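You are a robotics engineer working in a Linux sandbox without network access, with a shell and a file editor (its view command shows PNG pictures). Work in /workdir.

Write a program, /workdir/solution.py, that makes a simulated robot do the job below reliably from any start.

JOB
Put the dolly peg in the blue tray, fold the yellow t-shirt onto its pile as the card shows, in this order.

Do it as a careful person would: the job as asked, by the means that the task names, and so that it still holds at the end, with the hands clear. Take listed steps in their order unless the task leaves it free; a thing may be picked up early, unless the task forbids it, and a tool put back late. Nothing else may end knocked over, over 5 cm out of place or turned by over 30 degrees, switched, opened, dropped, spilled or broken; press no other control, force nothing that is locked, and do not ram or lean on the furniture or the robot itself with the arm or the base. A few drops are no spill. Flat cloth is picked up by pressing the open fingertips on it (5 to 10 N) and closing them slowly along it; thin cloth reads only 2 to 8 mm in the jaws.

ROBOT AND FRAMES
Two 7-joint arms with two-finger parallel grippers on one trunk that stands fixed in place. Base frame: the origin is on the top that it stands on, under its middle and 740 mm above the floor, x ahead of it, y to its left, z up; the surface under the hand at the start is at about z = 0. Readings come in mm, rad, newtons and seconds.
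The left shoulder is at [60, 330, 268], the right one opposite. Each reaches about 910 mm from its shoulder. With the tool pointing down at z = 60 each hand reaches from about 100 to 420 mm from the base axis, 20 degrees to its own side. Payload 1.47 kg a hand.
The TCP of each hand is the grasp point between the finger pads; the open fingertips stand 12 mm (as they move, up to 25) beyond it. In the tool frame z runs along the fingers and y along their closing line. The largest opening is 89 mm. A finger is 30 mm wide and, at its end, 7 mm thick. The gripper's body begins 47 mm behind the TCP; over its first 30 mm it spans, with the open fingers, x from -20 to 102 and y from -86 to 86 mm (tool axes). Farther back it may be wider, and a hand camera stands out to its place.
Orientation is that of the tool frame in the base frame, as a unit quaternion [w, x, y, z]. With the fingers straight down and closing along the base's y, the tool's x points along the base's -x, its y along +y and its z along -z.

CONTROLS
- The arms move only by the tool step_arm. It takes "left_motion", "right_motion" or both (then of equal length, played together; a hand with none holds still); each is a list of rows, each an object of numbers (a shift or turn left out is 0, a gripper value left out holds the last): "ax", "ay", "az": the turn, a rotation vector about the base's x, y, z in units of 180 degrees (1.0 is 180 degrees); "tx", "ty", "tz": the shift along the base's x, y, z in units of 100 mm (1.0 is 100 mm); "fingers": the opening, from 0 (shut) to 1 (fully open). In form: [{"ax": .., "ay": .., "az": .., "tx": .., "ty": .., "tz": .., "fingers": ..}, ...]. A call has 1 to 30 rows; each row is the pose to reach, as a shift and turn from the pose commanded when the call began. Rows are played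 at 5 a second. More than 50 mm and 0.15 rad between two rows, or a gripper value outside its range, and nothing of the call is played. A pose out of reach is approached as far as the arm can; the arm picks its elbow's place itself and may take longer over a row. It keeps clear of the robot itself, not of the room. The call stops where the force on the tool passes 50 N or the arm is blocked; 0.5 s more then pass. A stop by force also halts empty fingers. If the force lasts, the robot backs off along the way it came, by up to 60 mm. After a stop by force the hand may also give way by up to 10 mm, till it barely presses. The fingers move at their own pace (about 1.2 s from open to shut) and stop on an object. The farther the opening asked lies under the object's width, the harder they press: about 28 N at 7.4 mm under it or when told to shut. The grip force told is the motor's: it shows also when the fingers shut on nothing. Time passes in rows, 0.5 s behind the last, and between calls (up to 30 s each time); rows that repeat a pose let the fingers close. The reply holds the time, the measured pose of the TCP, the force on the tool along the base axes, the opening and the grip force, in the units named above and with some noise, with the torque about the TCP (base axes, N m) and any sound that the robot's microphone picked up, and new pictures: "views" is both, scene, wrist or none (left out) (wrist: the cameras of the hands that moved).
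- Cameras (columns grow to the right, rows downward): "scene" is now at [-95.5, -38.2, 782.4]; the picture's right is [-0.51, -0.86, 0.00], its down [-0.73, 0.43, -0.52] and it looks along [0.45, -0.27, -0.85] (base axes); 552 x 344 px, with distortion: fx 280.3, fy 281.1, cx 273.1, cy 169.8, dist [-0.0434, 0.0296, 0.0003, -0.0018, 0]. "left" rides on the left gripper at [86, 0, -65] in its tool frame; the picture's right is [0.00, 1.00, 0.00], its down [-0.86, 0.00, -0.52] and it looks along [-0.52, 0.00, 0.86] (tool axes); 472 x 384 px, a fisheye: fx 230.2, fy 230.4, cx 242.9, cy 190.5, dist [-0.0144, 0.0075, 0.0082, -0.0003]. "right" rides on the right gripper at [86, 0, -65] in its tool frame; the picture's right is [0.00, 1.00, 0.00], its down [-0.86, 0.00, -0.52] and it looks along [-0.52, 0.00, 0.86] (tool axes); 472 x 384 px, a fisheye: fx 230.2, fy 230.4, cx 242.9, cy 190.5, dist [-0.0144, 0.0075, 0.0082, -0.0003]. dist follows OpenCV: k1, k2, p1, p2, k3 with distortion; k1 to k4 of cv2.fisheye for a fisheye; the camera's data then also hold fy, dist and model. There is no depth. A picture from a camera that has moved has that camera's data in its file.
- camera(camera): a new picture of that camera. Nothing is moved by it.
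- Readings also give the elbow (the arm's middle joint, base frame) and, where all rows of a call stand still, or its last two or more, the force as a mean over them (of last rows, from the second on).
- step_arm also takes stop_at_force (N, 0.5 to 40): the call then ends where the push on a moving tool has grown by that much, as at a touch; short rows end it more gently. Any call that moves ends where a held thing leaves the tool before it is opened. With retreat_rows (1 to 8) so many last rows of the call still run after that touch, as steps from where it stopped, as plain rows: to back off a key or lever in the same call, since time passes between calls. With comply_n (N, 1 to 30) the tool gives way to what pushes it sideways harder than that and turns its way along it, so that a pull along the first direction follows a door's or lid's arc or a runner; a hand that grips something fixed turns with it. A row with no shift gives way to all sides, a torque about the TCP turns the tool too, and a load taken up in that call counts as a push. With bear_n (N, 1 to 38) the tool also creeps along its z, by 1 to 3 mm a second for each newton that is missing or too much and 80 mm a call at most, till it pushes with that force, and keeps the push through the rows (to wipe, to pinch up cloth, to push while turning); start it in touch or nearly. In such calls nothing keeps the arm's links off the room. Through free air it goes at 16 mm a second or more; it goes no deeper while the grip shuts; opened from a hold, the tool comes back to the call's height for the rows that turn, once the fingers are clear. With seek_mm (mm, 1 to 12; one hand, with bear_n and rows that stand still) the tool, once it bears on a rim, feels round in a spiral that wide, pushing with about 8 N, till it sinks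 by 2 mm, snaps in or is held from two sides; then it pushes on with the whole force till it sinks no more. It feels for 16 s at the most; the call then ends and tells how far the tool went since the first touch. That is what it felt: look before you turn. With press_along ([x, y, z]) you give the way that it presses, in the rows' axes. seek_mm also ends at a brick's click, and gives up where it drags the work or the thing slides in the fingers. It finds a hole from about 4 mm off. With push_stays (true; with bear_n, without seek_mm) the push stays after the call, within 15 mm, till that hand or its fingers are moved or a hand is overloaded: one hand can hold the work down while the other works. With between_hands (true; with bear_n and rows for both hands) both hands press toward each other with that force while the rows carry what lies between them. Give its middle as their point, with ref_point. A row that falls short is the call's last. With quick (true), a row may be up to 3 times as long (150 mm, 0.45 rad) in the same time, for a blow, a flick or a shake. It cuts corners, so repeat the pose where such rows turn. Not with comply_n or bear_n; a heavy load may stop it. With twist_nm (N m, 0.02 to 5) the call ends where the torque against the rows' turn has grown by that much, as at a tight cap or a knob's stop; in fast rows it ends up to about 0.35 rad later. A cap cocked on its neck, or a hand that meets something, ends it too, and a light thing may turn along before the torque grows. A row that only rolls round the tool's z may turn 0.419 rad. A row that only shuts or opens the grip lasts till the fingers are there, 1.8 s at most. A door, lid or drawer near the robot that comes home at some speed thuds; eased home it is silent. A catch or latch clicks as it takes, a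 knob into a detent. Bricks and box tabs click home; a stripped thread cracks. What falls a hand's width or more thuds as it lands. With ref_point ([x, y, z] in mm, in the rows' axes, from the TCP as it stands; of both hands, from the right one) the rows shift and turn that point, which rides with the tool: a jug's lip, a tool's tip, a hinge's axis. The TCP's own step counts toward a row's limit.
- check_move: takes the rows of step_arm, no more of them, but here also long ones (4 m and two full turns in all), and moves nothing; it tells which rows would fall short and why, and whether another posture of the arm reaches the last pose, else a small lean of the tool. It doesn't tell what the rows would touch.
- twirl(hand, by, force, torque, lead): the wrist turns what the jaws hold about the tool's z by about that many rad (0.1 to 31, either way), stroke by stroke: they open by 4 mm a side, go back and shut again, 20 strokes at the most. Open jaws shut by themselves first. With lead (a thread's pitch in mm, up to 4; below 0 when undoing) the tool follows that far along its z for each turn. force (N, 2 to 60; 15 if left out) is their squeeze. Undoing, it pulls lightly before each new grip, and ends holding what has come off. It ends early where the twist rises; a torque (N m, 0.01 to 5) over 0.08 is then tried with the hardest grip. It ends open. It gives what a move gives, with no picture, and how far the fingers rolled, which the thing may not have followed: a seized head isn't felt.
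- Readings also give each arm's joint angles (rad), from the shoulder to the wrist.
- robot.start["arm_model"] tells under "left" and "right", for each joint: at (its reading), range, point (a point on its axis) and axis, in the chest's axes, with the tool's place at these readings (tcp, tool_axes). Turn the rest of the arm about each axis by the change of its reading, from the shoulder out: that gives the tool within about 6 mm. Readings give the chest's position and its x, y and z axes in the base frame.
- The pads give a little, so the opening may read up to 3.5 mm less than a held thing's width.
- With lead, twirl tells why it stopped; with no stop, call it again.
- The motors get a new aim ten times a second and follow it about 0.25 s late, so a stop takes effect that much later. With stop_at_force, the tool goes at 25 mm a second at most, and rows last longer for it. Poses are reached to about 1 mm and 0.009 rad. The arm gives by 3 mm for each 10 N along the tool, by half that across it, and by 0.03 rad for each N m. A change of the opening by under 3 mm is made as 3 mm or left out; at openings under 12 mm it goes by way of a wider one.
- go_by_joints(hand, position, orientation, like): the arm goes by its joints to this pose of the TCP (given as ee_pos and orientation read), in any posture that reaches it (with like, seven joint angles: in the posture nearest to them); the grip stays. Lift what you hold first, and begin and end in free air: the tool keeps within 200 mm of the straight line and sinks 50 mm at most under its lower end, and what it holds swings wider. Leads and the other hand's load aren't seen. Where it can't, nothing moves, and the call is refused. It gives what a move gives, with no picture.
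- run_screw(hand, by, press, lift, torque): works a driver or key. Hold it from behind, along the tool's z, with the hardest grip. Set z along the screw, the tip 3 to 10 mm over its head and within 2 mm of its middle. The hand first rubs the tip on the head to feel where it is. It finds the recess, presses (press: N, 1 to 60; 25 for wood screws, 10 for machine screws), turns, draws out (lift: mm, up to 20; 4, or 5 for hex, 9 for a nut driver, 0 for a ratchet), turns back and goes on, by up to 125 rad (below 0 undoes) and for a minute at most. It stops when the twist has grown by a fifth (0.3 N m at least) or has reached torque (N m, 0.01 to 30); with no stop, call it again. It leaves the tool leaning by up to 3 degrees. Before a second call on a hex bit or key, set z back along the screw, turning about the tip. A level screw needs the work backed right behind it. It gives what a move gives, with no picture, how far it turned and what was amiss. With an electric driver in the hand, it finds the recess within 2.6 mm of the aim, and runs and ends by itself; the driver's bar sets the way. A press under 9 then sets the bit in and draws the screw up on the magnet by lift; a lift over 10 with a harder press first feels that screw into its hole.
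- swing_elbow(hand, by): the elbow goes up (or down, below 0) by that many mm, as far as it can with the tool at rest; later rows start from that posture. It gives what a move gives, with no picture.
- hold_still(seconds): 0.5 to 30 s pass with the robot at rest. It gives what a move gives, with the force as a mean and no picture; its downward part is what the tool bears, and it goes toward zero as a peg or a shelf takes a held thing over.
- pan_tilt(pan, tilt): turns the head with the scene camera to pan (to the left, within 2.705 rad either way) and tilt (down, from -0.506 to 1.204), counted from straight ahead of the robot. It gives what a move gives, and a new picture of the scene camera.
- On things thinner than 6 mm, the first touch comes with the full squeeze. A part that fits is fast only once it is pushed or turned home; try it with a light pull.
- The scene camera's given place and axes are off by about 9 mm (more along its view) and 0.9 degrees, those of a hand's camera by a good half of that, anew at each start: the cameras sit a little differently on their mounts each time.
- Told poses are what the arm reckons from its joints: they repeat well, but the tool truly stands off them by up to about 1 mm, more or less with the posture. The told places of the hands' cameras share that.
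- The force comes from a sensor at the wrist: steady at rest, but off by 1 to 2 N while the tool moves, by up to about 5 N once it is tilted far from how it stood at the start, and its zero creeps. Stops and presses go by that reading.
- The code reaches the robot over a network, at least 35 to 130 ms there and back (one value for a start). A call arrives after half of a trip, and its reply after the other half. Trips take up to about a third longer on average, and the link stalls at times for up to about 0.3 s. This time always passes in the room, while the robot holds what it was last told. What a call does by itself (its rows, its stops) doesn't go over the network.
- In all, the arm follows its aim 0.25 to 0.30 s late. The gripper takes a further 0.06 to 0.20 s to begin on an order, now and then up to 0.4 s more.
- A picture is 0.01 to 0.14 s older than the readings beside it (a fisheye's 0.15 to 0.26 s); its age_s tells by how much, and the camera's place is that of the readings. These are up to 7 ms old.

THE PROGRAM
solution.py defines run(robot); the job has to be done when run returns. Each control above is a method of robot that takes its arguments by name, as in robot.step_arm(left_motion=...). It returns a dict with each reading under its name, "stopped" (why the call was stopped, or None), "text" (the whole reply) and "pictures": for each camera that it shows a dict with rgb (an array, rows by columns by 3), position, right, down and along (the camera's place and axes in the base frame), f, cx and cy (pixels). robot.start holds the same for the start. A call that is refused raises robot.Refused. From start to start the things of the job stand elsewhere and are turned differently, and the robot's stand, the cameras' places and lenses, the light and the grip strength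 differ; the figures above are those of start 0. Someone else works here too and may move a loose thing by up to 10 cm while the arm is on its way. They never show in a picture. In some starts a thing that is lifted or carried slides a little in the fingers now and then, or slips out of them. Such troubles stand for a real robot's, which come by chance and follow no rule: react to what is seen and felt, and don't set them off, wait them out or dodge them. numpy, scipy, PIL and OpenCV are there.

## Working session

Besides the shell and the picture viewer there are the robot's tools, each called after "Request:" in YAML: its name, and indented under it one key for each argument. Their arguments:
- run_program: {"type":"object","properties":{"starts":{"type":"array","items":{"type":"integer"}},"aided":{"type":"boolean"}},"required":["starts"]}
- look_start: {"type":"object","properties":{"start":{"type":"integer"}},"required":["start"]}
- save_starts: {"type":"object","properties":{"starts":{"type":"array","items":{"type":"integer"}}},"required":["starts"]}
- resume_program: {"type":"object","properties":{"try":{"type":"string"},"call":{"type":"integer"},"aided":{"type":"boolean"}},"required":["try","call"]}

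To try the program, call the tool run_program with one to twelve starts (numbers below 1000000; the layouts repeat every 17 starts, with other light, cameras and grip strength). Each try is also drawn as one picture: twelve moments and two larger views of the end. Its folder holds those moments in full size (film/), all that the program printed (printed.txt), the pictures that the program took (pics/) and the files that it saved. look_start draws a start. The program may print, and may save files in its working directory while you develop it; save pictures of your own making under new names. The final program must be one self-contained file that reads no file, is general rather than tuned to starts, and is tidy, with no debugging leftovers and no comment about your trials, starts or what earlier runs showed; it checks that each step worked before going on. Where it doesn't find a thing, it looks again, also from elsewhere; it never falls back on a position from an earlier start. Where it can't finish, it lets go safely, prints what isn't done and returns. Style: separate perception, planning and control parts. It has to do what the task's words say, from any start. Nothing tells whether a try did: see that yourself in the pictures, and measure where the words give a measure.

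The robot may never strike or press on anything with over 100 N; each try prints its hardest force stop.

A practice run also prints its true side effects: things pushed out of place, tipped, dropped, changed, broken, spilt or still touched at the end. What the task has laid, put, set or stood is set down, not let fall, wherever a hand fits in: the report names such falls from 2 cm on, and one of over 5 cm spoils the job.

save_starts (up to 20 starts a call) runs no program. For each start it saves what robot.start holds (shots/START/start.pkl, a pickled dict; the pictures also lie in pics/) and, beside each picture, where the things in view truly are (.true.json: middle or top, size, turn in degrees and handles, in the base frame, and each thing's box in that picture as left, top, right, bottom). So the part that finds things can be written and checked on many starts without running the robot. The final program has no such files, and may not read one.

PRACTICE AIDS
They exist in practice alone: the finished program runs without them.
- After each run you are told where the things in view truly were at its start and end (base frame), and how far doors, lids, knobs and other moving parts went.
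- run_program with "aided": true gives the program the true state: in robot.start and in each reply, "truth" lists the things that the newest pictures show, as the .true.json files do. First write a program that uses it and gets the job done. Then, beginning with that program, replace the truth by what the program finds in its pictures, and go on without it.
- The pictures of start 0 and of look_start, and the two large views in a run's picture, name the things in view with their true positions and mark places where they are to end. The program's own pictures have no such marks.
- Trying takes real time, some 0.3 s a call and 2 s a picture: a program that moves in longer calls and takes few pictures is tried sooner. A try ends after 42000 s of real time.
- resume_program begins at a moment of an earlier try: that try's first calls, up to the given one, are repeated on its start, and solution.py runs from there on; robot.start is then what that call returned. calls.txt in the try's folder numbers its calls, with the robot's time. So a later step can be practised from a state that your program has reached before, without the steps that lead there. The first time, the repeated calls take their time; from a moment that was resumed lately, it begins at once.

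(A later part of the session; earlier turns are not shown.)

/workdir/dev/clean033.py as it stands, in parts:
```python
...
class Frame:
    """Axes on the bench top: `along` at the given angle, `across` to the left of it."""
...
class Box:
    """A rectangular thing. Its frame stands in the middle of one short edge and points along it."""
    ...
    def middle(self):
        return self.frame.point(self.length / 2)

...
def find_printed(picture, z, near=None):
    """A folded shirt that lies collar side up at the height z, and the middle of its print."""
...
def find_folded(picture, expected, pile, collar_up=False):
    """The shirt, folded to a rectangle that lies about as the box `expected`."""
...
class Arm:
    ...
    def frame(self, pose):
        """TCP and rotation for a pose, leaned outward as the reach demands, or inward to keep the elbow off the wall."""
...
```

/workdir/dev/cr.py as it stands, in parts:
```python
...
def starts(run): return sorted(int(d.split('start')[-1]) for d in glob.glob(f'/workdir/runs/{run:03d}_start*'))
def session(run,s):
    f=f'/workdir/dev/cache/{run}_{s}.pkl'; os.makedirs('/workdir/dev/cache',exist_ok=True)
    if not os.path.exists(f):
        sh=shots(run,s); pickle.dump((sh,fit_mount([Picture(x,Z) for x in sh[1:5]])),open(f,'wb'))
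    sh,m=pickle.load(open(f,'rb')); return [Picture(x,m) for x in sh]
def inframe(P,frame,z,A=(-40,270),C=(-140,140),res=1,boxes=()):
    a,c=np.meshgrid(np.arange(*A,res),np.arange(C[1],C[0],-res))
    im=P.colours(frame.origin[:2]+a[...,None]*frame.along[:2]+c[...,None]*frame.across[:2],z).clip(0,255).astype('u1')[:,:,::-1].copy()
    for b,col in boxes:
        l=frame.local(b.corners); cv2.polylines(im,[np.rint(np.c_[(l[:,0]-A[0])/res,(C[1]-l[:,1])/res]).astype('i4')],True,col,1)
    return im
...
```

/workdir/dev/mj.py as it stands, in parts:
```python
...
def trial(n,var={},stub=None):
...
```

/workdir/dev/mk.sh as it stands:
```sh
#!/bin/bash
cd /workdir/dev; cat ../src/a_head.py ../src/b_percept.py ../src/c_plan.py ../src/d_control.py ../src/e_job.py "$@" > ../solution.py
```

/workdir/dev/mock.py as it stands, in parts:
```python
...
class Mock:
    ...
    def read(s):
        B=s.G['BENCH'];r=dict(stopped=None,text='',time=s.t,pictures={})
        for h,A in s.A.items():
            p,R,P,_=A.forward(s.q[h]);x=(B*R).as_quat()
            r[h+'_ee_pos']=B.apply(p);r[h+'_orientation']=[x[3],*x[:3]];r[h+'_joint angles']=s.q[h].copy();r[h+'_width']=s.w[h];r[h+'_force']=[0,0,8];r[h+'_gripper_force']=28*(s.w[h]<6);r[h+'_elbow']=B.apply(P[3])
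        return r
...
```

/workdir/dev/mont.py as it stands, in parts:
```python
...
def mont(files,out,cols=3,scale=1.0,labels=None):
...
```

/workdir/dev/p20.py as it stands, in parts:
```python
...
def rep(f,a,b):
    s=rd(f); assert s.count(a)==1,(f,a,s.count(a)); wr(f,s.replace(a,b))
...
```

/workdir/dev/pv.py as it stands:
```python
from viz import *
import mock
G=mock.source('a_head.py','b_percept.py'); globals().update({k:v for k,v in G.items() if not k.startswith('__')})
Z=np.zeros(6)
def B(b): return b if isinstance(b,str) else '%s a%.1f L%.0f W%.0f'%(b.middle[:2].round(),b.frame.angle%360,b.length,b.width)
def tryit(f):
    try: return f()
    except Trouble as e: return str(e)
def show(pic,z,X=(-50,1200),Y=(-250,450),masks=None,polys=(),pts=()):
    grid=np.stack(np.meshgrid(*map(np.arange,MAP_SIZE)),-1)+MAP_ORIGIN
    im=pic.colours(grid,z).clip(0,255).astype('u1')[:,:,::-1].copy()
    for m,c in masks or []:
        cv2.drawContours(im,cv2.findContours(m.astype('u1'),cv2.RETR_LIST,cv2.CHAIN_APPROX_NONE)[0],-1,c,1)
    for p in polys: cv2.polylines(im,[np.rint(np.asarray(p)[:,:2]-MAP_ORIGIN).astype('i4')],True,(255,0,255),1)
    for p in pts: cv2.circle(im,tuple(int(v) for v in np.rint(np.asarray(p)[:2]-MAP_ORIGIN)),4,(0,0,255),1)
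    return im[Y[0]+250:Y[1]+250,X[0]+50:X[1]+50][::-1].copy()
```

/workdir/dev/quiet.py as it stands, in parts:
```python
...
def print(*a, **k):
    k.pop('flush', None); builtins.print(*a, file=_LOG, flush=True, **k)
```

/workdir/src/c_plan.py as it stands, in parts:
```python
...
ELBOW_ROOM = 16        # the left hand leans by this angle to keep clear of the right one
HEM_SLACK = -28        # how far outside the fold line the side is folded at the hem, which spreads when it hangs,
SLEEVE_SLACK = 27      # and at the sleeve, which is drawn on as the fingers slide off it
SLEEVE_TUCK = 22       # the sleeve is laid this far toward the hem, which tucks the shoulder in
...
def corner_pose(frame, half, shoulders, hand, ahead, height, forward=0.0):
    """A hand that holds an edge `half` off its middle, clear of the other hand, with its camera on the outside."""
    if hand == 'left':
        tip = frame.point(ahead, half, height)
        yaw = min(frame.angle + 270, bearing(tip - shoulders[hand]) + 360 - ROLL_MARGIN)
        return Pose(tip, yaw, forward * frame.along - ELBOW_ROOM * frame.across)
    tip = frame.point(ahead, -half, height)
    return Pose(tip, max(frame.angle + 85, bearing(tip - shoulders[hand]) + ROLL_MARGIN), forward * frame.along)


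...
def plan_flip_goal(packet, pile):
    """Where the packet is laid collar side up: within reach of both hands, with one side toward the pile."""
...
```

```bash
cd /workdir/dev; export PYTHONPATH=.:$PYTHONPATH; cat ../runs/033_start95/printed.txt | head; cat > t49.py <<'E'
from cr import *
P=session(33,95)
ims=[p.shot['rgb'][:,:,::-1].copy() for p in P[-10:]]
mont(ims,'m1.png',4,0.9,[p.shot['name'] for p in P[-10:]])
E
python t49.py; cat mont.py; cat ../src/b_percept.py | sed -n 180,314p
```

```text
Not done: folding the yellow t-shirt onto its pile (it lies on the pile, but with a corner 31 mm off).
import sys,cv2,numpy as np
def mont(files,out,cols=3,scale=1.0,labels=None):
    ims=[cv2.imread(f) if isinstance(f,str) else f for f in files]
    ims=[cv2.resize(i,None,fx=scale,fy=scale,interpolation=cv2.INTER_CUBIC if scale>1 else cv2.INTER_AREA) for i in ims]
    h=max(i.shape[0] for i in ims);w=max(i.shape[1] for i in ims)
    rows=(len(ims)+cols-1)//cols
    M=np.zeros((rows*h,cols*w,3),np.uint8)
    for k,i in enumerate(ims):
        r,c=divmod(k,cols);M[r*h:r*h+i.shape[0],c*w:c*w+i.shape[1]]=i
        l=labels[k] if labels else (files[k].split('/')[-1] if isinstance(files[k],str) else str(k))
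        cv2.putText(M,str(l),(c*w+4,r*h+14),0,0.5,(255,255,255),1)
    cv2.imwrite(out,M)
if __name__=='__main__':
    mont(sys.argv[4:],sys.argv[1],int(sys.argv[2]),float(sys.argv[3]))
    chosen = (along > start) & (along < end) & (side * normals_of(outline) @ frame.across[:2] > 0.7)
    return fit_edge(along[chosen], across[chosen])


def end_station(frame, outline, side, low, high):
    """Where the outline's front (1) or rear (-1) end lies, between two offsets across the frame."""
    along, across = frame.local(outline).T
    chosen = (across > low) & (across < high) & (side * normals_of(outline) @ frame.along[:2] > 0.5)
    if chosen.sum() < 5:
        raise NotSeen('an end of the cloth is missing')
    return float(np.median(along[chosen]))


def flanks(across):
    """The right and the left edge of a part of an outline, from its points' offsets."""
    right, left = across[across < 0], across[across > 0]
    if min(len(right), len(left)) < 5:
        raise NotSeen('a side of the cloth is missing')
    return np.percentile(right, 30), np.percentile(left, 70)


def fit_box(outline, angle, top=0.0, straight=(0.1, 0.85)):
    """The rectangle that fits an outline which points roughly at this angle; its sides are straight in the given part."""
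    frame = Frame(centre_of(outline), angle)
    for _ in range(3):
        along = frame.local(outline)[:, 0]
        stations = along.min() + np.ptp(along) * np.array(straight)
        left, right = (side_line(frame, outline, side, *stations) for side in (1, -1))
        width = left[0] - right[0] + (left[1] - right[1]) * stations.mean()
        frame = Frame(frame.point(0, (left[0] + right[0]) / 2), frame.angle + math.degrees((left[1] + right[1]) / 2))
    rear = end_station(frame, outline, -1, -0.4 * width, 0.4 * width)
    return Box(Frame(frame.point(rear), frame.angle), frame.local(outline)[:, 0].max() - rear, width, top)


def enclosing_box(outline, top):
    (x, y), sides, angle = cv2.minAreaRect(outline.astype(np.float32))
    angle += 90 * (sides[1] > sides[0])
    return Box.around(np.array([x, y, 0]), angle, max(sides), min(sides), top)


def find_tray(picture):
    view = TopView(picture, 22)
    for outline in view.outlines(opened(closed((view.yellowness < -0.11) & (view.warmth < 0.03), 4), 5), 7000):
        tray = enclosing_box(outline, 30)
        if 120 < tray.length < 200 and 80 < tray.width < 140:
            return tray
    raise NotSeen('the blue tray is not in view')


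def find_peg(picture, z=8.0):
    """The patch of bare wood that has the shape of a dolly peg and lies on the bench, in the tray or on cloth."""
    view = TopView(picture, z)
    dyed = view.yellowness > (0.82 * np.median(view.yellowness[view.yellow]) if view.yellow.sum() > 5000 else 0.36)
    pegs = []
    for outline in view.outlines(opened(closed((view.warmth > 0.12) & ~opened(dyed, 3), 2), 3), 700):
        around = outline + 10 * normals_of(outline)
        peg = enclosing_box(outline, z + 8 + 4 * (view.at(view.cloth, around).mean() > 0.3))
        if (85 < peg.length < 115 and 9 < peg.width < 34 and area(outline) > 0.6 * peg.length * peg.width
                and np.median(view.warmth[view.region(outline)]) > 0.19 and view.at(view.cool | view.cloth, around).mean() > 0.8):
            pegs.append(peg)
    if not pegs:
        raise NotSeen('the dolly peg is not in view')
    return min(pegs, key=lambda peg: abs(peg.length - 100) + abs(peg.width - 16))


def spread_outline(view):
    pieces = view.outlines(view.cloth, 30000)
    if not pieces:
        raise NotSeen('the spread shirt is not in view')
    return pieces[0]


def find_shirt(picture, fold_line):
    """The spread shirt, face up."""
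    view = TopView(picture, CLOTH_TOP)
    outline = view.whole(spread_outline(view), 'shirt')
    mark = view.print_in(outline)
    if mark is None:
        raise NotSeen('the shirt shows no print')
    body = fit_box(outline, bearing(mark - centre_of(outline)), straight=(0.05, 0.5))
    shoulder = end_station(body.frame, outline, 1, fold_line, fold_line + 24)
    return Shirt(body.frame, body.length, np.ptp(body.frame.local(outline)[:, 1]), shoulder)


def find_printed(picture, z, near=None):
    """A folded shirt that lies collar side up at the height z, and the middle of its print."""
    view = TopView(picture, z)
    hulls = [hull for hull in map(view.hull, view.outlines(view.cloth, 15000)) if area(hull) < 70000]
    pieces = [(piece, mark) for piece, mark in zip(hulls, map(view.print_in, hulls)) if mark is not None]
    if not pieces:
        raise NotSeen('the pile is not in view')
    piece, mark = pieces[0] if near is None else min(pieces, key=lambda found: np.linalg.norm(found[1] - near))
    return fit_box(piece, bearing(centre_of(piece) - mark), z), mark


def find_half_folded(picture, expected, pile):
    """The shirt, face down with one side folded in, where it lies about as the box `expected`."""
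    view = TopView(picture, CLOTH_TOP + 2)
    outline = view.whole(view.cloth_near(expected.middle, 50000, pile), 'shirt')
    offset, slope = side_line(expected.frame, outline, -1, 40, expected.length - 70)
    frame = Frame(expected.frame.point(0, offset), expected.frame.angle + math.degrees(slope))
    along, across = frame.local(outline).T
    hem = end_station(frame, outline, -1, 20, expected.width)
    if view.print_in(outline, 2500) is not None or abs(along.max() - hem - expected.length) > SIZE_SLACK:
        raise NotSeen('the shirt does not lie flat and face down')
    offset, slope = side_line(frame, outline, 1, hem + 15, hem + 120)
    far = offset + slope * hem
    far_hem = end_station(frame, outline, -1, far - 50, far - 10)
    if abs(far_hem - hem) > SIZE_SLACK:
        raise NotSeen('the hem does not lie straight')
    tip = frame.point(along[np.argmax(across)], across.max())
    return HalfFolded(Frame(frame.point(hem), frame.angle), expected.length, frame.point(far_hem, far), tip)


def find_folded(picture, expected, pile, collar_up=False):
    """The shirt, folded to a rectangle that lies about as the box `expected`."""
    view = TopView(picture, expected.top)
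    outline = view.whole(view.cloth_near(expected.middle, 20000, pile), 'shirt')
    hull = view.hull(outline)
    box = fit_box(hull if expected.length < 300 else outline, expected.frame.angle, expected.top)
    along, across = box.frame.local(outline).T
    if max(abs(box.length - expected.length), abs(np.ptp(across) - expected.width)) > SIZE_SLACK:
        raise NotSeen('the shirt is not folded to the size it should have')
    if (view.print_in(hull, 2500) is not None) != collar_up:
        raise NotSeen('the shirt shows the wrong side')
    middle, rear = flanks(across[np.abs(along - 0.55 * box.length) < 35]), flanks(across[np.abs(along - 24) < 12])
    return Folded(box.frame, box.length, box.width, box.top, middle[1], np.ptp(middle) - np.ptp(rear))


def cloth_shift(before, after, place):
    """How far, at least, the cloth's edges near a place have moved between two pictures."""
    first, second = TopView(before, place[2]), TopView(after, place[2])
    near = first.region(np.array([place + 120 * heading(angle) for angle in range(0, 360, 20)]))
    swapped = near & (first.cloth & second.bench | first.bench & second.cloth)
    return 2 * float(cv2.distanceTransform(swapped.astype(np.uint8), cv2.DIST_L2, 3).max())
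```

View /workdir/dev/m1.png

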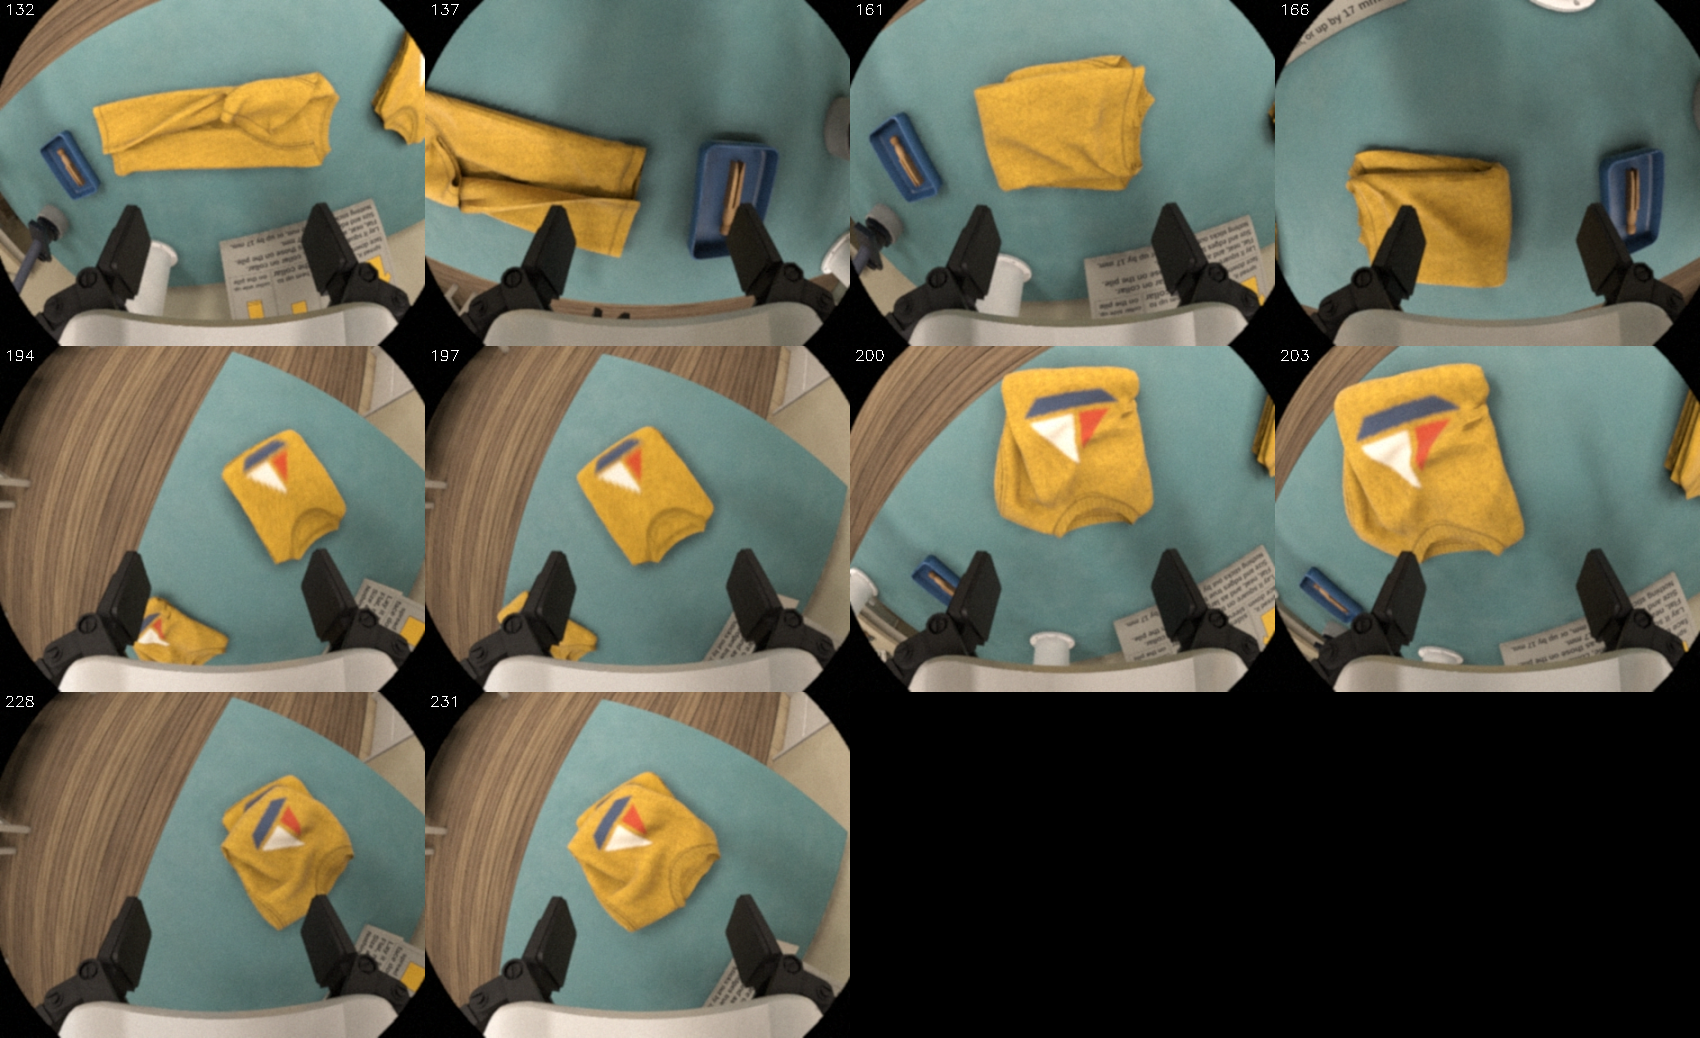

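```bash
cd /workdir/dev; export PYTHONPATH=.:$PYTHONPATH; ls cache; cat > t50.py <<'E'
from cr import *
ims=[];lab=[]
for s in starts(31):
    try: P=session(31,s)
    except Exception as e: print(s,e); continue
    pile,mark=find_printed(P[-5],37)
    p=P[-1]
    ims.append(inframe(p,pile.frame,52,A=(-50,270),C=(-140,140),res=0.8,boxes=[(pile,(0,0,255))]));lab.append(str(s))
mont(ims,'m1.png',4,1,lab)
E
python t50.py
```

```text
33_103.pkl
33_76.pkl
33_77.pkl
33_79.pkl
33_81.pkl
33_82.pkl
33_85.pkl
33_86.pkl
33_87.pkl
33_89.pkl
33_91.pkl
33_95.pkl
62 not enough values to unpack (expected at least 1, got 0)
63 not enough values to unpack (expected at least 1, got 0)
64 not enough values to unpack (expected at least 1, got 0)
66 not enough values to unpack (expected at least 1, got 0)
67 not enough values to unpack (expected at least 1, got 0)
68 not enough values to unpack (expected at least 1, got 0)
69 not enough values to unpack (expected at least 1, got 0)
70 not enough values to unpack (expected at least 1, got 0)
71 not enough values to unpack (expected at least 1, got 0)
72 not enough values to unpack (expected at least 1, got 0)
73 not enough values to unpack (expected at least 1, got 0)
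75 not enough values to unpack (expected at least 1, got 0)Traceback (most recent call last):
  File "/workdir/dev/t50.py", line 9, in <module>
    mont(ims,'m1.png',4,1,lab)
    ~~~~^^^^^^^^^^^^^^^^^^^^^^
  File "/workdir/dev/mont.py", line 5, in mont
    h=max(i.shape[0] for i in ims);w=max(i.shape[1] for i in ims)
ValueError: max() iterable argument is empty
```

```bash
cd /workdir/dev; export PYTHONPATH=.:$PYTHONPATH; ls ../runs/031_start62 ../runs/031_start62/film; cat ends.py; python ends.py 31
```

```text
../runs/031_start62:
calls.txt
film.png
printed.txt
solution.py
import sys,glob,cv2,numpy as np
run=int(sys.argv[1]); ims=[]
for d in sorted(glob.glob(f'/workdir/runs/{run:03d}_start*'),key=lambda d:int(d.split('start')[-1])):
    im=cv2.imread(d+'/film.png')[660:940,820:1120].copy(); im=cv2.resize(im,None,fx=1.4,fy=1.4,interpolation=cv2.INTER_CUBIC)
    cv2.putText(im,d.split('start')[-1],(5,25),0,.9,(255,255,255),2); ims.append(im)
ims+=[ims[0]*0]*(-len(ims)%4)
cv2.imwrite('m1.png',np.vstack([np.hstack(ims[i:i+4]) for i in range(0,len(ims),4)]))ls: cannot access '../runs/031_start62/film': No such file or directory
```

View /workdir/dev/m1.png

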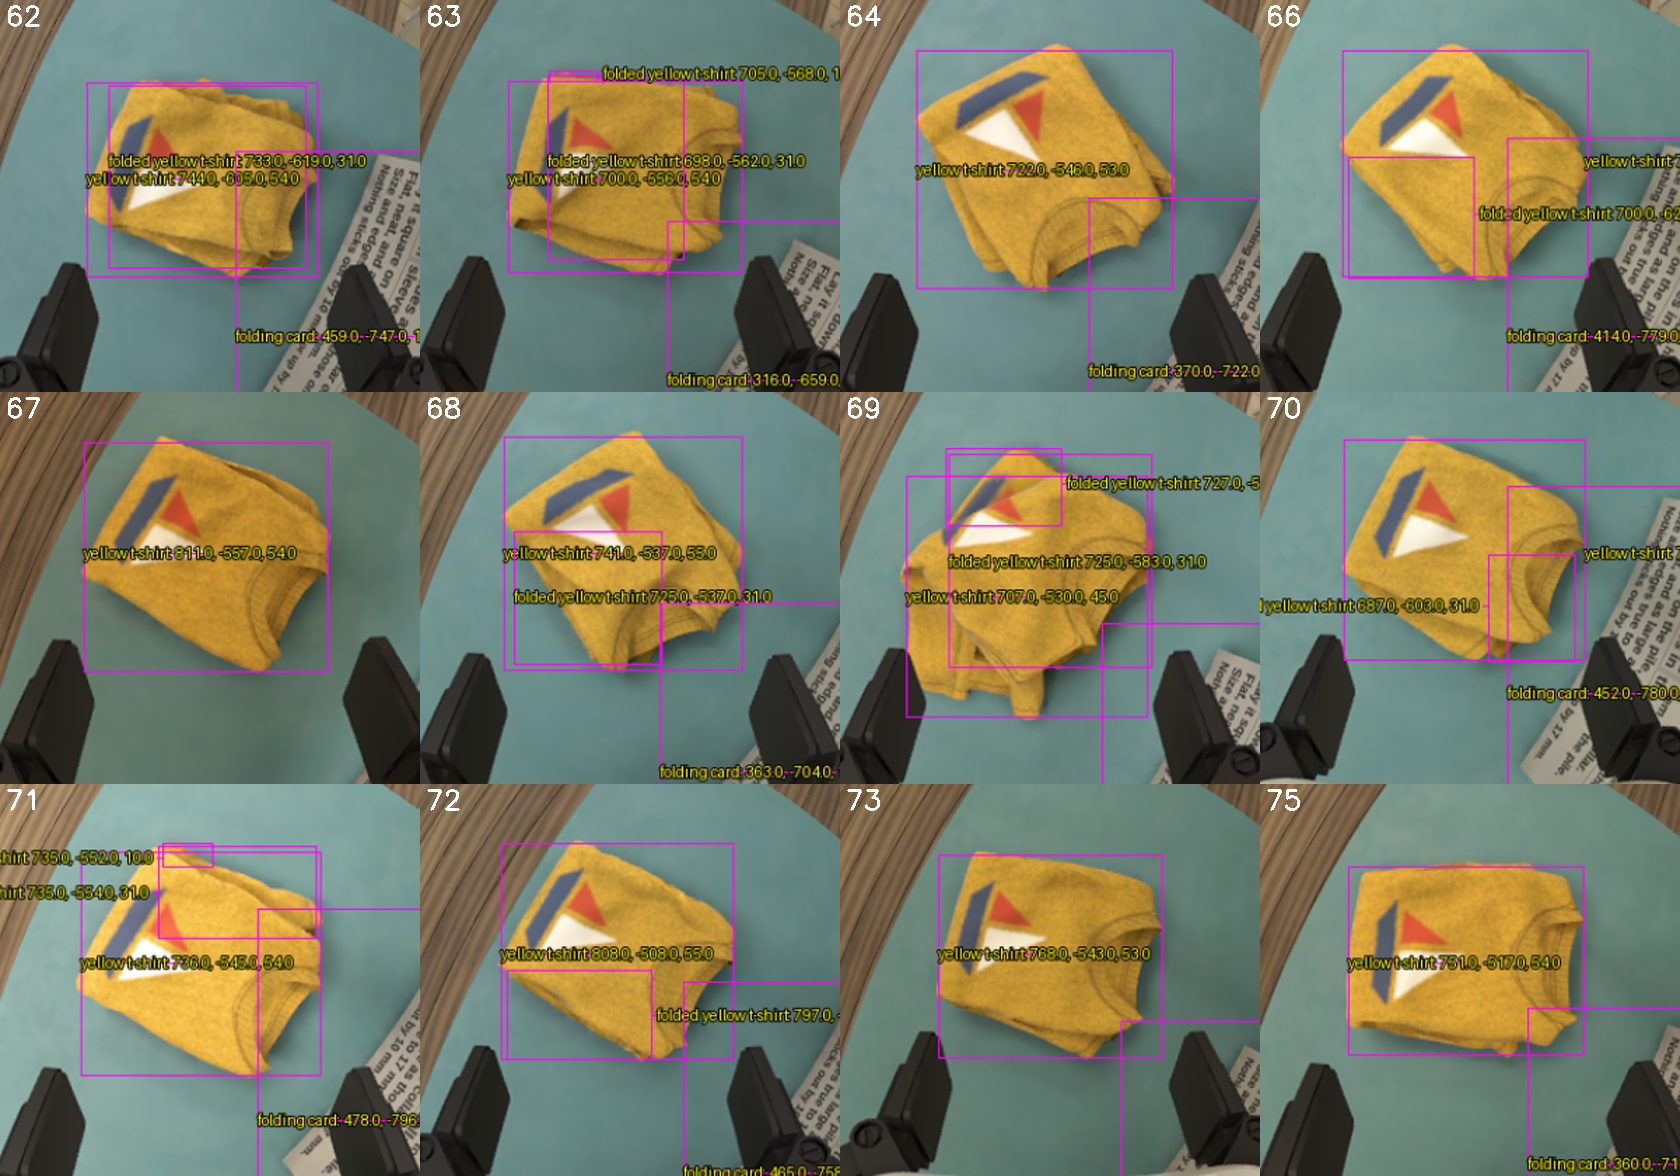

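```bash
cd /workdir/dev; export PYTHONPATH=.:$PYTHONPATH; cat > t51.py <<'E'
from cr import *
P=session(33,95)
pile,mark=find_printed(P[-5],37)
print('pile',pile.frame.origin.round(),pile.frame.angle,pile.length,pile.width)
pk=find_folded(P[-8],Box(Frame(np.array([520.,110,0]),-14),219,170,14),pile)
print('packet',pk.frame.origin.round(),pk.frame.angle,pk.length,pk.width,pk.flank,pk.bulge)
goal=plan_flip_goal(pk,pile)
f=find_folded(P[-4],goal,pile,collar_up=True)
print('goal',goal.middle.round(),goal.frame.angle)
print('flipped',f.middle.round(),f.frame.angle,f.length,f.width,f.flank,f.bulge)
ims=[inframe(P[-8],pk.frame,14,boxes=[(pk,(0,0,255))],res=.7),inframe(P[-4],f.frame,14,boxes=[(f,(0,0,255))],res=.7),inframe(P[-1],pile.frame,52,boxes=[(pile,(0,0,255))],res=.7)]
mont(ims,'m1.png',3,1)
E
python t51.py; sed -n 195,240p ../runs/033_start95/calls.txt | cut -c1-170
```

```text
pile [1027.  207.    0.] -121.72192276442924 215.57645347379446 177.20197002497147
packet [378. 122.   0.] -6.226638661334911 223.62275505622316 178.56278446613572 89.72376444260614 22.323129306948772
195 277.1 s hold_still
196 277.2 s cameraTraceback (most recent call last):
  File "/workdir/dev/t51.py", line 7, in <module>
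    goal=plan_flip_goal(pk,pile)
         ^^^^^^^^^^^^^^
NameError: name 'plan_flip_goal' is not defined
```

```bash
cd /workdir/dev; export PYTHONPATH=.:$PYTHONPATH; cat pv.py; sed -i 's/^goal=plan_flip_goal(pk,pile)/import mock; G=mock.source("a_head.py","b_percept.py","c_plan.py"); goal=G["plan_flip_goal"](pk,pile)/' t51.py; python t51.py; cat ../runs/033_start95/calls.txt | tail -45 | cut -c1-170
```

```text
from viz import *
import mock
G=mock.source('a_head.py','b_percept.py'); globals().update({k:v for k,v in G.items() if not k.startswith('__')})
Z=np.zeros(6)
def B(b): return b if isinstance(b,str) else '%s a%.1f L%.0f W%.0f'%(b.middle[:2].round(),b.frame.angle%360,b.length,b.width)
def tryit(f):
    try: return f()
    except Trouble as e: return str(e)
def show(pic,z,X=(-50,1200),Y=(-250,450),masks=None,polys=(),pts=()):
    grid=np.stack(np.meshgrid(*map(np.arange,MAP_SIZE)),-1)+MAP_ORIGIN
    im=pic.colours(grid,z).clip(0,255).astype('u1')[:,:,::-1].copy()
    for m,c in masks or []:
        cv2.drawContours(im,cv2.findContours(m.astype('u1'),cv2.RETR_LIST,cv2.CHAIN_APPROX_NONE)[0],-1,c,1)
    for p in polys: cv2.polylines(im,[np.rint(np.asarray(p)[:,:2]-MAP_ORIGIN).astype('i4')],True,(255,0,255),1)
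    for p in pts: cv2.circle(im,tuple(int(v) for v in np.rint(np.asarray(p)[:2]-MAP_ORIGIN)),4,(0,0,255),1)
    return im[Y[0]+250:Y[1]+250,X[0]+50:X[1]+50][::-1].copy()
pile [1027.  207.    0.] -121.72192276442924 215.57645347379446 177.20197002497147
packet [378. 122.   0.] -6.226638661334911 223.62275505622316 178.56278446613572 89.72376444260614 22.323129306948772
goal [565. 200.   0.] 240.0
flipped [576. 213.   0.] 241.91281393403384 226.46436100840577 194.58192951601916 101.29009582236203 49.67572740170394
152 218.3 s step_arm
153 220.1 s step_arm
154 221.4 s step_arm
155 222.6 s step_arm
156 223.8 s step_arm
157 225.2 s step_arm
158 229.0 s go_by_joints
159 231.0 s go_by_joints
160 232.6 s step_arm
161 233.7 s hold_still
162 233.7 s camera
163 235.6 s go_by_joints
164 236.7 s hold_still
165 236.7 s camera
166 239.7 s go_by_joints
167 240.7 s hold_still
168 240.8 s camera
169 242.8 s go_by_joints
170 243.9 s hold_still
171 244.0 s camera
172 245.6 s step_arm
173 246.8 s step_arm
174 247.6 s step_arm
175 249.0 s step_arm
176 250.3 s step_arm
177 251.7 s step_arm
178 253.0 s step_arm
179 254.7 s step_arm
180 256.7 s step_arm
181 258.1 s step_arm
182 259.5 s step_arm
183 260.7 s step_arm
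184 262.1 s step_arm
185 264.3 s step_arm
186 265.6 s step_arm
187 266.9 s step_arm
188 268.0 s step_arm
189 270.0 s step_arm
190 272.2 s go_by_joints
191 273.8 s step_arm
192 274.9 s hold_still
193 275.0 s camera
194 276.1 s go_by_joints
195 277.1 s hold_still
196 277.2 s camera
```

View /workdir/dev/m1.png

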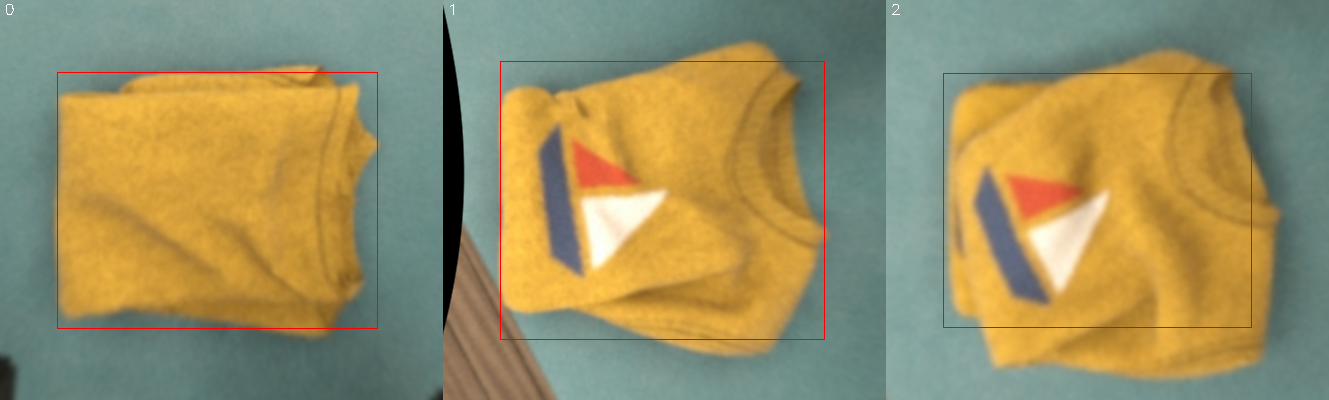

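```bash
cd /workdir/dev; grep -n "STACK_GATHER =\|HEM_SLACK =\|SLEEVE_SLACK =\|STACK_SHORT =" old0*/c_plan.py; for r in 029 030; do f=$(ls -d ../runs/${r}_* | head -1); grep -n "STACK_GATHER =\|HEM_SLACK =\|SLEEVE_SLACK =" $f/solution.py; done; cat mock.py; cat p20.py | head -8
```

```text
old029/c_plan.py:10:HEM_SLACK = -5         # how far outside the fold line the side's fold is aimed, at the hem
old029/c_plan.py:11:SLEEVE_SLACK = 15      # and at the sleeve, which is drawn on as the fingers slide off it
old029/c_plan.py:14:STACK_GATHER = 31      # how much of the packet's side is pinched to carry it
old029/c_plan.py:15:STACK_SHORT = 28       # the hand lets go this far before the place of that side
old030/c_plan.py:10:HEM_SLACK = -8         # how far outside the fold line the side's fold is aimed, at the hem
old030/c_plan.py:11:SLEEVE_SLACK = 15      # and at the sleeve, which is drawn on as the fingers slide off it
old030/c_plan.py:14:STACK_GATHER = 31      # how much of the packet's side is pinched to carry it
old030/c_plan.py:15:STACK_SHORT = 28       # the hand lets go this far before the place of that side
old031/c_plan.py:10:HEM_SLACK = -15        # how far outside the fold line the side's fold is aimed, at the hem
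old031/c_plan.py:11:SLEEVE_SLACK = 14      # and at the sleeve, which is drawn on as the fingers slide off it
old031/c_plan.py:14:STACK_GATHER = 31      # how much of the packet's side is pinched to carry it
old031/c_plan.py:15:STACK_SHORT = 28       # the hand lets go this far before the place of that side
451:HEM_SLACK = -5         # how far outside the fold line the side's fold is aimed, at the hem
452:SLEEVE_SLACK = 15      # and at the sleeve, which is drawn on as the fingers slide off it
455:STACK_GATHER = 31      # how much of the packet's side is pinched to carry it
451:HEM_SLACK = -8         # how far outside the fold line the side's fold is aimed, at the hem
452:SLEEVE_SLACK = 15      # and at the sleeve, which is drawn on as the fingers slide off it
455:STACK_GATHER = 31      # how much of the packet's side is pinched to carry it
"""kinematic stand-in for the robot"""
import numpy as np, math, pickle
from scipy.spatial.transform import Rotation
def seg_dist(a,b,c,d):
    t=np.linspace(0,1,12)[:,None];P=a+(b-a)*t;Q=c+(d-c)*t
    return np.linalg.norm(P[:,None]-Q[None],axis=2).min()
class Mock:
    class Refused(Exception): pass
    def __init__(s,G,n,verbose=True):
        s.G=G;s.start=pickle.load(open(f'/workdir/shots/{n}/start.pkl','rb'));s.v=verbose
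        s.A={h:G['Arm'](s.start,h) for h in('left','right')}
        s.q={h:np.array(s.start[h+'_joint angles']) for h in s.A};s.t=0;s.w={h:88.8 for h in s.A};s.tag='';s.stats={};s.trace=[]
    def read(s):
        B=s.G['BENCH'];r=dict(stopped=None,text='',time=s.t,pictures={})
        for h,A in s.A.items():
            p,R,P,_=A.forward(s.q[h]);x=(B*R).as_quat()
            r[h+'_ee_pos']=B.apply(p);r[h+'_orientation']=[x[3],*x[:3]];r[h+'_joint angles']=s.q[h].copy();r[h+'_width']=s.w[h];r[h+'_force']=[0,0,8];r[h+'_gripper_force']=28*(s.w[h]<6);r[h+'_elbow']=B.apply(P[3])
        return r
    def ik(s,h,p,R,q):
        A=s.A[h];q=q.copy()
        for k in range(12):
            p0,R0,P,Ax=A.forward(q);e=np.r_[(p-p0)/300,(R*R0.inv()).as_rotvec()]
            if np.abs(e).max()<3e-4:break
            J=np.vstack([np.cross(Ax,p0-P).T/300,Ax.T]);dq=J.T@np.linalg.solve(J@J.T+1e-4*np.eye(6),e)
            q=np.clip(q+dq/max(1,np.abs(dq).max()/.2),*A.limits.T)
        return q,np.abs(e).max()*300
    def body(s,h):
        p,R,P,Ax=s.A[h].forward(s.q[h]);x,y,z=R.as_matrix().T
        w5=P[4]+Ax[4]*((P[5]-P[4])@Ax[4])
        el=P[3]-Ax[3]*((P[3]-s.A[h].shoulder)@Ax[3])
        return dict(fore=(el,w5,50),wrist=(w5,p-247*z,50),hand=(p-247*z,p-70*z,45),cam=(p+80*x-65*z,p+80*x-90*z,28),jaw=(p-55*z+45*y,p-55*z-45*y,20),up=(s.A[h].shoulder,el,55))
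    def note(s,err):
        b={h:s.body(h) for h in s.A};o={}
        o['gap']=min(seg_dist(u[0],u[1],v[0],v[1])-u[2]-v[2] for u in b['left'].values() for v in b['right'].values())
        o['elbY']=b['right']['fore'][0][1]
        o['col']=min(seg_dist(b[h][k][0],b[h][k][1],s.A[g].shoulder*[1,1,0],s.A[g].shoulder)-b[h][k][2]-65 for h in b for g in b for k in('hand','cam','jaw'))
        card=1e3
        for k,(a,c,r) in b['right'].items():
            for t in np.linspace(0,1,6):
                p=a+(c-a)*t;zc=np.clip(p[2],0,265);Xc=max(p[0],480);foot=np.interp(Xc,[480,646,716,1100],[-140,-100,-87,-114])
                card=min(card,np.linalg.norm([p[0]-Xc,max(0,p[1]-(foot-96*zc/265))*.94,p[2]-zc])-r)
        o['card']=card
        for h in s.A:
            m=np.minimum(s.q[h]-s.A[h].limits[:,0],s.A[h].limits[:,1]-s.q[h]);o[h[0]+'lim']=100*m.min()
            o[h[0]+'lean']=-math.degrees(math.acos(min(1,-s.A[h].forward(s.q[h])[1].apply([0,0,1.])[2])))
        o['err']=-err
        d=s.stats.setdefault(s.tag,{})
        for k,v in o.items(): d[k]=min(d.get(k,1e9),v)
        d['t']=s.t
        s.trace.append((s.tag,s.t,{h:(s.A[h].forward(s.q[h])[0].round(),s.q[h].round(2)) for h in s.A},o))
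    def step_arm(s,**a):
        B=s.G['BENCH'];hs=[h for h in s.A if h+'_motion' in a];f={h:s.A[h].forward(s.q[h])[:2] for h in hs};last={h:(np.zeros(3),Rotation.identity()) for h in hs}
        for i in range(len(a[hs[0]+'_motion'])):
            err=0
            for h in hs:
                r=a[h+'_motion'][i];d=B.inv().apply([r['tx'],r['ty'],r['tz']])*100;R=Rotation.from_rotvec(B.inv().apply([r['ax'],r['ay'],r['az']])*math.pi)
                assert np.linalg.norm(d-last[h][0])<=50 and (R*last[h][1].inv()).magnitude()<=.15
                last[h]=(d,R);s.q[h],e=s.ik(h,f[h][0]+d+np.array([0,0,(5. if s.tag in('flip','stack') else 2.)*(len(a[h+'_motion'])==3 and 'bear_n' in a)]),R*f[h][1],s.q[h]);err=max(err,e)
                if 'fingers' in r: assert 0<=r['fingers']<=1; s.w[h]=max(5,r['fingers']*89)
            s.t+=.2;s.note(err)
        s.t+=.6;return s.read()
    def go_by_joints(s,hand,position,orientation,like):
        B=s.G['BENCH'];R=B.inv()*Rotation.from_quat([*orientation[1:],orientation[0]])
        q,e=s.ik(hand,B.inv().apply(position),R,np.array(like));q0=s.q[hand]
        for t in np.linspace(0,1,8)[1:]: s.q[hand]=q0+(q-q0)*t;s.note(e)
        s.t+=2.5;return s.read()
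    def hold_still(s,seconds): s.t+=seconds;return s.read()
    def camera(s,camera): return s.read()
    def report(s):
        for k,d in s.stats.items(): print('%-10s'%k,' '.join('%s=%.0f'%x for x in d.items()))
    def dump(s,tag,every=3,hands=('right',)):
        for t in [t for t in s.trace if t[0]==tag][::every]:
            print('%.1f'%t[1],*[(' '.join('%4.0f'%v for v in t[2][h][0])+' |'+' '.join('%5.2f'%v for v in t[2][h][1])) for h in hands],'gap %.0f elb %.0f card %.0f err %.0f'%(t[3]['gap'],t[3]['elbY'],t[3]['card'],t[3]['err']))
def source(*files):
    G={'__name__':'sol'}
    import sys,types
    m=types.ModuleType('sol');sys.modules['sol']=m
    for f in files: exec(compile(open('/workdir/src/'+f).read(),f,'exec'),m.__dict__)
    return m.__dict__
from ed import *
import re
def rd(f): return open('/workdir/src/'+f).read()
def wr(f,s): open('/workdir/src/'+f,'w').write(s)
def rep(f,a,b):
    s=rd(f); assert s.count(a)==1,(f,a,s.count(a)); wr(f,s.replace(a,b))
def cut(f,a,b,new):
    s=rd(f); i=s.index(a); j=s.index(b,i) if b else len(s); wr(f,s[:i]+new+s[j:])
```

```bash
cd /workdir/dev; export PYTHONPATH=.:$PYTHONPATH; mkdir -p old033; cp ../src/*.py old033/; cat > t52.py <<'E'
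from mj import *
for W in (146,152,158,164,170):
    ms=[trial(n,{'W':W}) for n in (0,4,10)]
    print(W,[(tag,[round(m.stats[tag]['gap']) for m in ms]) for tag in ('turn_over','fold_side','fold_hem','flip')])
E
python t52.py
```

```text
146 [('turn_over', [183, 183, 179]), ('fold_side', [92, 91, 91]), ('fold_hem', [36, 36, 37]), ('flip', [38, 38, 40])]
152 [('turn_over', [183, 183, 179]), ('fold_side', [92, 91, 91]), ('fold_hem', [40, 42, 43]), ('flip', [42, 42, 45])]
158 [('turn_over', [183, 183, 179]), ('fold_side', [92, 91, 91]), ('fold_hem', [46, 46, 48]), ('flip', [46, 48, 49])]
164 [('turn_over', [183, 183, 179]), ('fold_side', [92, 91, 91]), ('fold_hem', [47, 47, 53]), ('flip', [52, 52, 55])]
170 [('turn_over', [183, 183, 179]), ('fold_side', [92, 91, 91]), ('fold_hem', [52, 52, 58]), ('flip', [56, 56, 59])]
```

```bash
cd /workdir/dev; export PYTHONPATH=.:$PYTHONPATH; cat > p34.py <<'E'
from p20 import *
f='c_plan.py'
rep(f,"HEM_SLACK = -28  ","HEM_SLACK = -15  ")
rep(f,"SLEEVE_SLACK = 27 ","SLEEVE_SLACK = 16 ")
rep(f,"HEM_SLACK = -15  ","LEAST_SPREAD = 63      # the hands keep at least this far off the middle between them\nHEM_SLACK = -15  ")
rep(f,'''with its camera on the outside."""
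    if hand == 'left':''','''with its camera on the outside."""
    half = max(half, LEAST_SPREAD)
    if hand == 'left':''')
E
python p34.py; python t52.py; python mj.py 0 4 6 10 16; ./mk.sh; diff ../solution.py clean031.py; python -m pyflakes ../solution.py
```

```text
146 [('turn_over', [183, 183, 179]), ('fold_side', [119, 118, 113]), ('fold_hem', [45, 50, 51]), ('flip', [48, 48, 51])]
152 [('turn_over', [183, 183, 179]), ('fold_side', [119, 118, 113]), ('fold_hem', [45, 50, 51]), ('flip', [48, 48, 51])]
158 [('turn_over', [183, 183, 179]), ('fold_side', [119, 118, 113]), ('fold_hem', [45, 50, 51]), ('flip', [48, 48, 51])]
164 [('turn_over', [183, 183, 179]), ('fold_side', [119, 118, 113]), ('fold_hem', [47, 47, 53]), ('flip', [52, 52, 55])]
170 [('turn_over', [183, 183, 179]), ('fold_side', [119, 118, 113]), ('fold_hem', [52, 52, 58]), ('flip', [56, 56, 59])]
calibrate  gap=253(0) elbY=-254(0) col=198(10) card=10(16) llim=98(0) llean=-0(16) rlim=46(6) rlean=-2(0) err=-0(0) t=14(0)
stow_peg   gap=160(0) elbY=-247(16) col=190(16) card=117(6) llim=112(0) llean=-0(4) rlim=35(16) rlean=-13(16) err=-0(4) t=45(16)
see_pile   gap=87(0) elbY=-227(16) col=247(16) card=82(10) llim=112(0) llean=-0(4) rlim=79(4) rlean=-28(16) err=-0(16) t=234(16)
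           gap=253(0) elbY=-208(0) col=265(0) card=113(10) llim=112(0) llean=-0(4) rlim=63(0) rlean=-24(16) err=-0(16) t=185(16)
turn_over  gap=179(10) elbY=-223(0) col=160(0) card=25(6) llim=86(10) llean=-23(4) rlim=30(0) rlean=-28(10) err=-0(0) t=87(16)
fold_side  gap=113(10) elbY=-197(0) col=117(0) card=74(10) llim=112(0) llean=-20(10) rlim=44(0) rlean=-12(0) err=-0(0) t=113(16)
fold_hem   gap=45(0) elbY=-222(4) col=148(0) card=116(0) llim=89(10) llean=-26(0) rlim=20(0) rlean=-22(0) err=-0(6) t=142(16)
flip       gap=48(4) elbY=-307(6) col=116(6) card=89(6) llim=27(6) llean=-26(10) rlim=3(0) rlean=-15(10) err=-0(0) t=175(16)
stack      gap=330(10) elbY=-158(6) col=337(6) card=52(10) llim=112(0) llean=-0(4) rlim=88(6) rlean=-33(16) err=-0(4) t=230(16)
120d119
<     bulge: float = 0.0    # how much wider it is there than at its rear end, as when its halves lie askew
331,338d329
< def flanks(across):
<     """The right and the left edge of a part of an outline, from its points' offsets."""
<     right, left = across[across < 0], across[across > 0]
<     if min(len(right), len(left)) < 5:
<         raise NotSeen('a side of the cloth is missing')
<     return np.percentile(right, 30), np.percentile(left, 70)
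< 
< 
443,444c434,435
<     middle, rear = flanks(across[np.abs(along - 0.55 * box.length) < 35]), flanks(across[np.abs(along - 24) < 12])
<     return Folded(box.frame, box.length, box.width, box.top, middle[1], np.ptp(middle) - np.ptp(rear))
---
>     flank = np.percentile(across[(np.abs(along - 0.55 * box.length) < 35) & (across > 0)], 70)
>     return Folded(box.frame, box.length, box.width, box.top, flank)
462,464c453,454
< LEAST_SPREAD = 63      # the hands keep at least this far off the middle between them
< HEM_SLACK = -15        # how far outside the fold line the side is folded at the hem, which spreads when it hangs,
< SLEEVE_SLACK = 16      # and at the sleeve, which is drawn on as the fingers slide off it
---
> HEM_SLACK = -15        # how far outside the fold line the side's fold is aimed, at the hem
> SLEEVE_SLACK = 14      # and at the sleeve, which is drawn on as the fingers slide off it
467,468c457,459
< STACK_GATHER = 31      # how much of the packet's side is pinched to carry it, if its halves lie flush
< STACK_LEAN = 15        # the hand leans back by this angle as it lays the packet on the pile
---
> STACK_GATHER = 31      # how much of the packet's side is pinched to carry it
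> STACK_SHORT = 28       # the hand lets go this far before the place of that side
> STACK_LEAN = 15        # and leans back by this angle
519d509
<     half = max(half, LEAST_SPREAD)
663,664c653
<     gather = STACK_GATHER + float(np.clip(0.8 * (packet.bulge - 14), 0, 10))
<     grip = edge_grip(packet.frame.point(station, packet.flank), heading(first), gather, first + 270)
---
>     grip = edge_grip(packet.frame.point(station, packet.flank), heading(first), STACK_GATHER, first + 270)
667c656
<     hanging, reach = packet.width - gather / 2 - 36, packet.width - gather + 3
---
>     hanging = packet.width - STACK_GATHER / 2 - 36
680c669,670
<     lay = [pose(near.point(ahead, 0, goal.top + height), last, STACK_LEAN) for ahead, height in ((reach - 22, 52), (reach, 20))]
---
>     lay = [pose(near.point(ahead, 0, goal.top + height), last, STACK_LEAN)
>            for ahead, height in ((packet.width - STACK_SHORT - 22, 52), (packet.width - STACK_SHORT, 20))]
python3.13: No module named pyflakes
```

```bash
cd /workdir/dev; export PYTHONPATH=.:$PYTHONPATH; python - <<'E'
from p20 import *
rep('c_plan.py',"# how far outside the fold line the side is folded at the hem, which spreads when it hangs,","# how far outside the fold line the side's fold is aimed, at the hem")
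E
./mk.sh; sed -n 455,470p ../solution.py; python -c "import ast;ast.parse(open('/workdir/solution.py').read())"; cp ../solution.py clean034.py; mkdir -p old034; cp ../src/*.py old034/
```

```text
# ================================================================ planning

LEVEL = np.zeros(3)
LEFT_REACH = 805       # how far from its shoulder the left hand can lay cloth down
FLIP_STATION = 565     # the farthest place along the bench where both hands can lay the packet
ROLL_MARGIN = 17       # the wrist can't roll its camera to within this angle of the arm's base
ELBOW_ROOM = 16        # the left hand leans by this angle to keep clear of the right one
LEAST_SPREAD = 63      # the hands keep at least this far off the middle between them
HEM_SLACK = -15        # how far outside the fold line the side's fold is aimed, at the hem
SLEEVE_SLACK = 16      # and at the sleeve, which is drawn on as the fingers slide off it
SLEEVE_TUCK = 22       # the sleeve is laid this far toward the hem, which tucks the shoulder in
HEM_DRIFT = 6          # the carried hem drifts to the right by this much
STACK_GATHER = 31      # how much of the packet's side is pinched to carry it, if its halves lie flush
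STACK_LEAN = 15        # the hand leans back by this angle as it lays the packet on the pile
```

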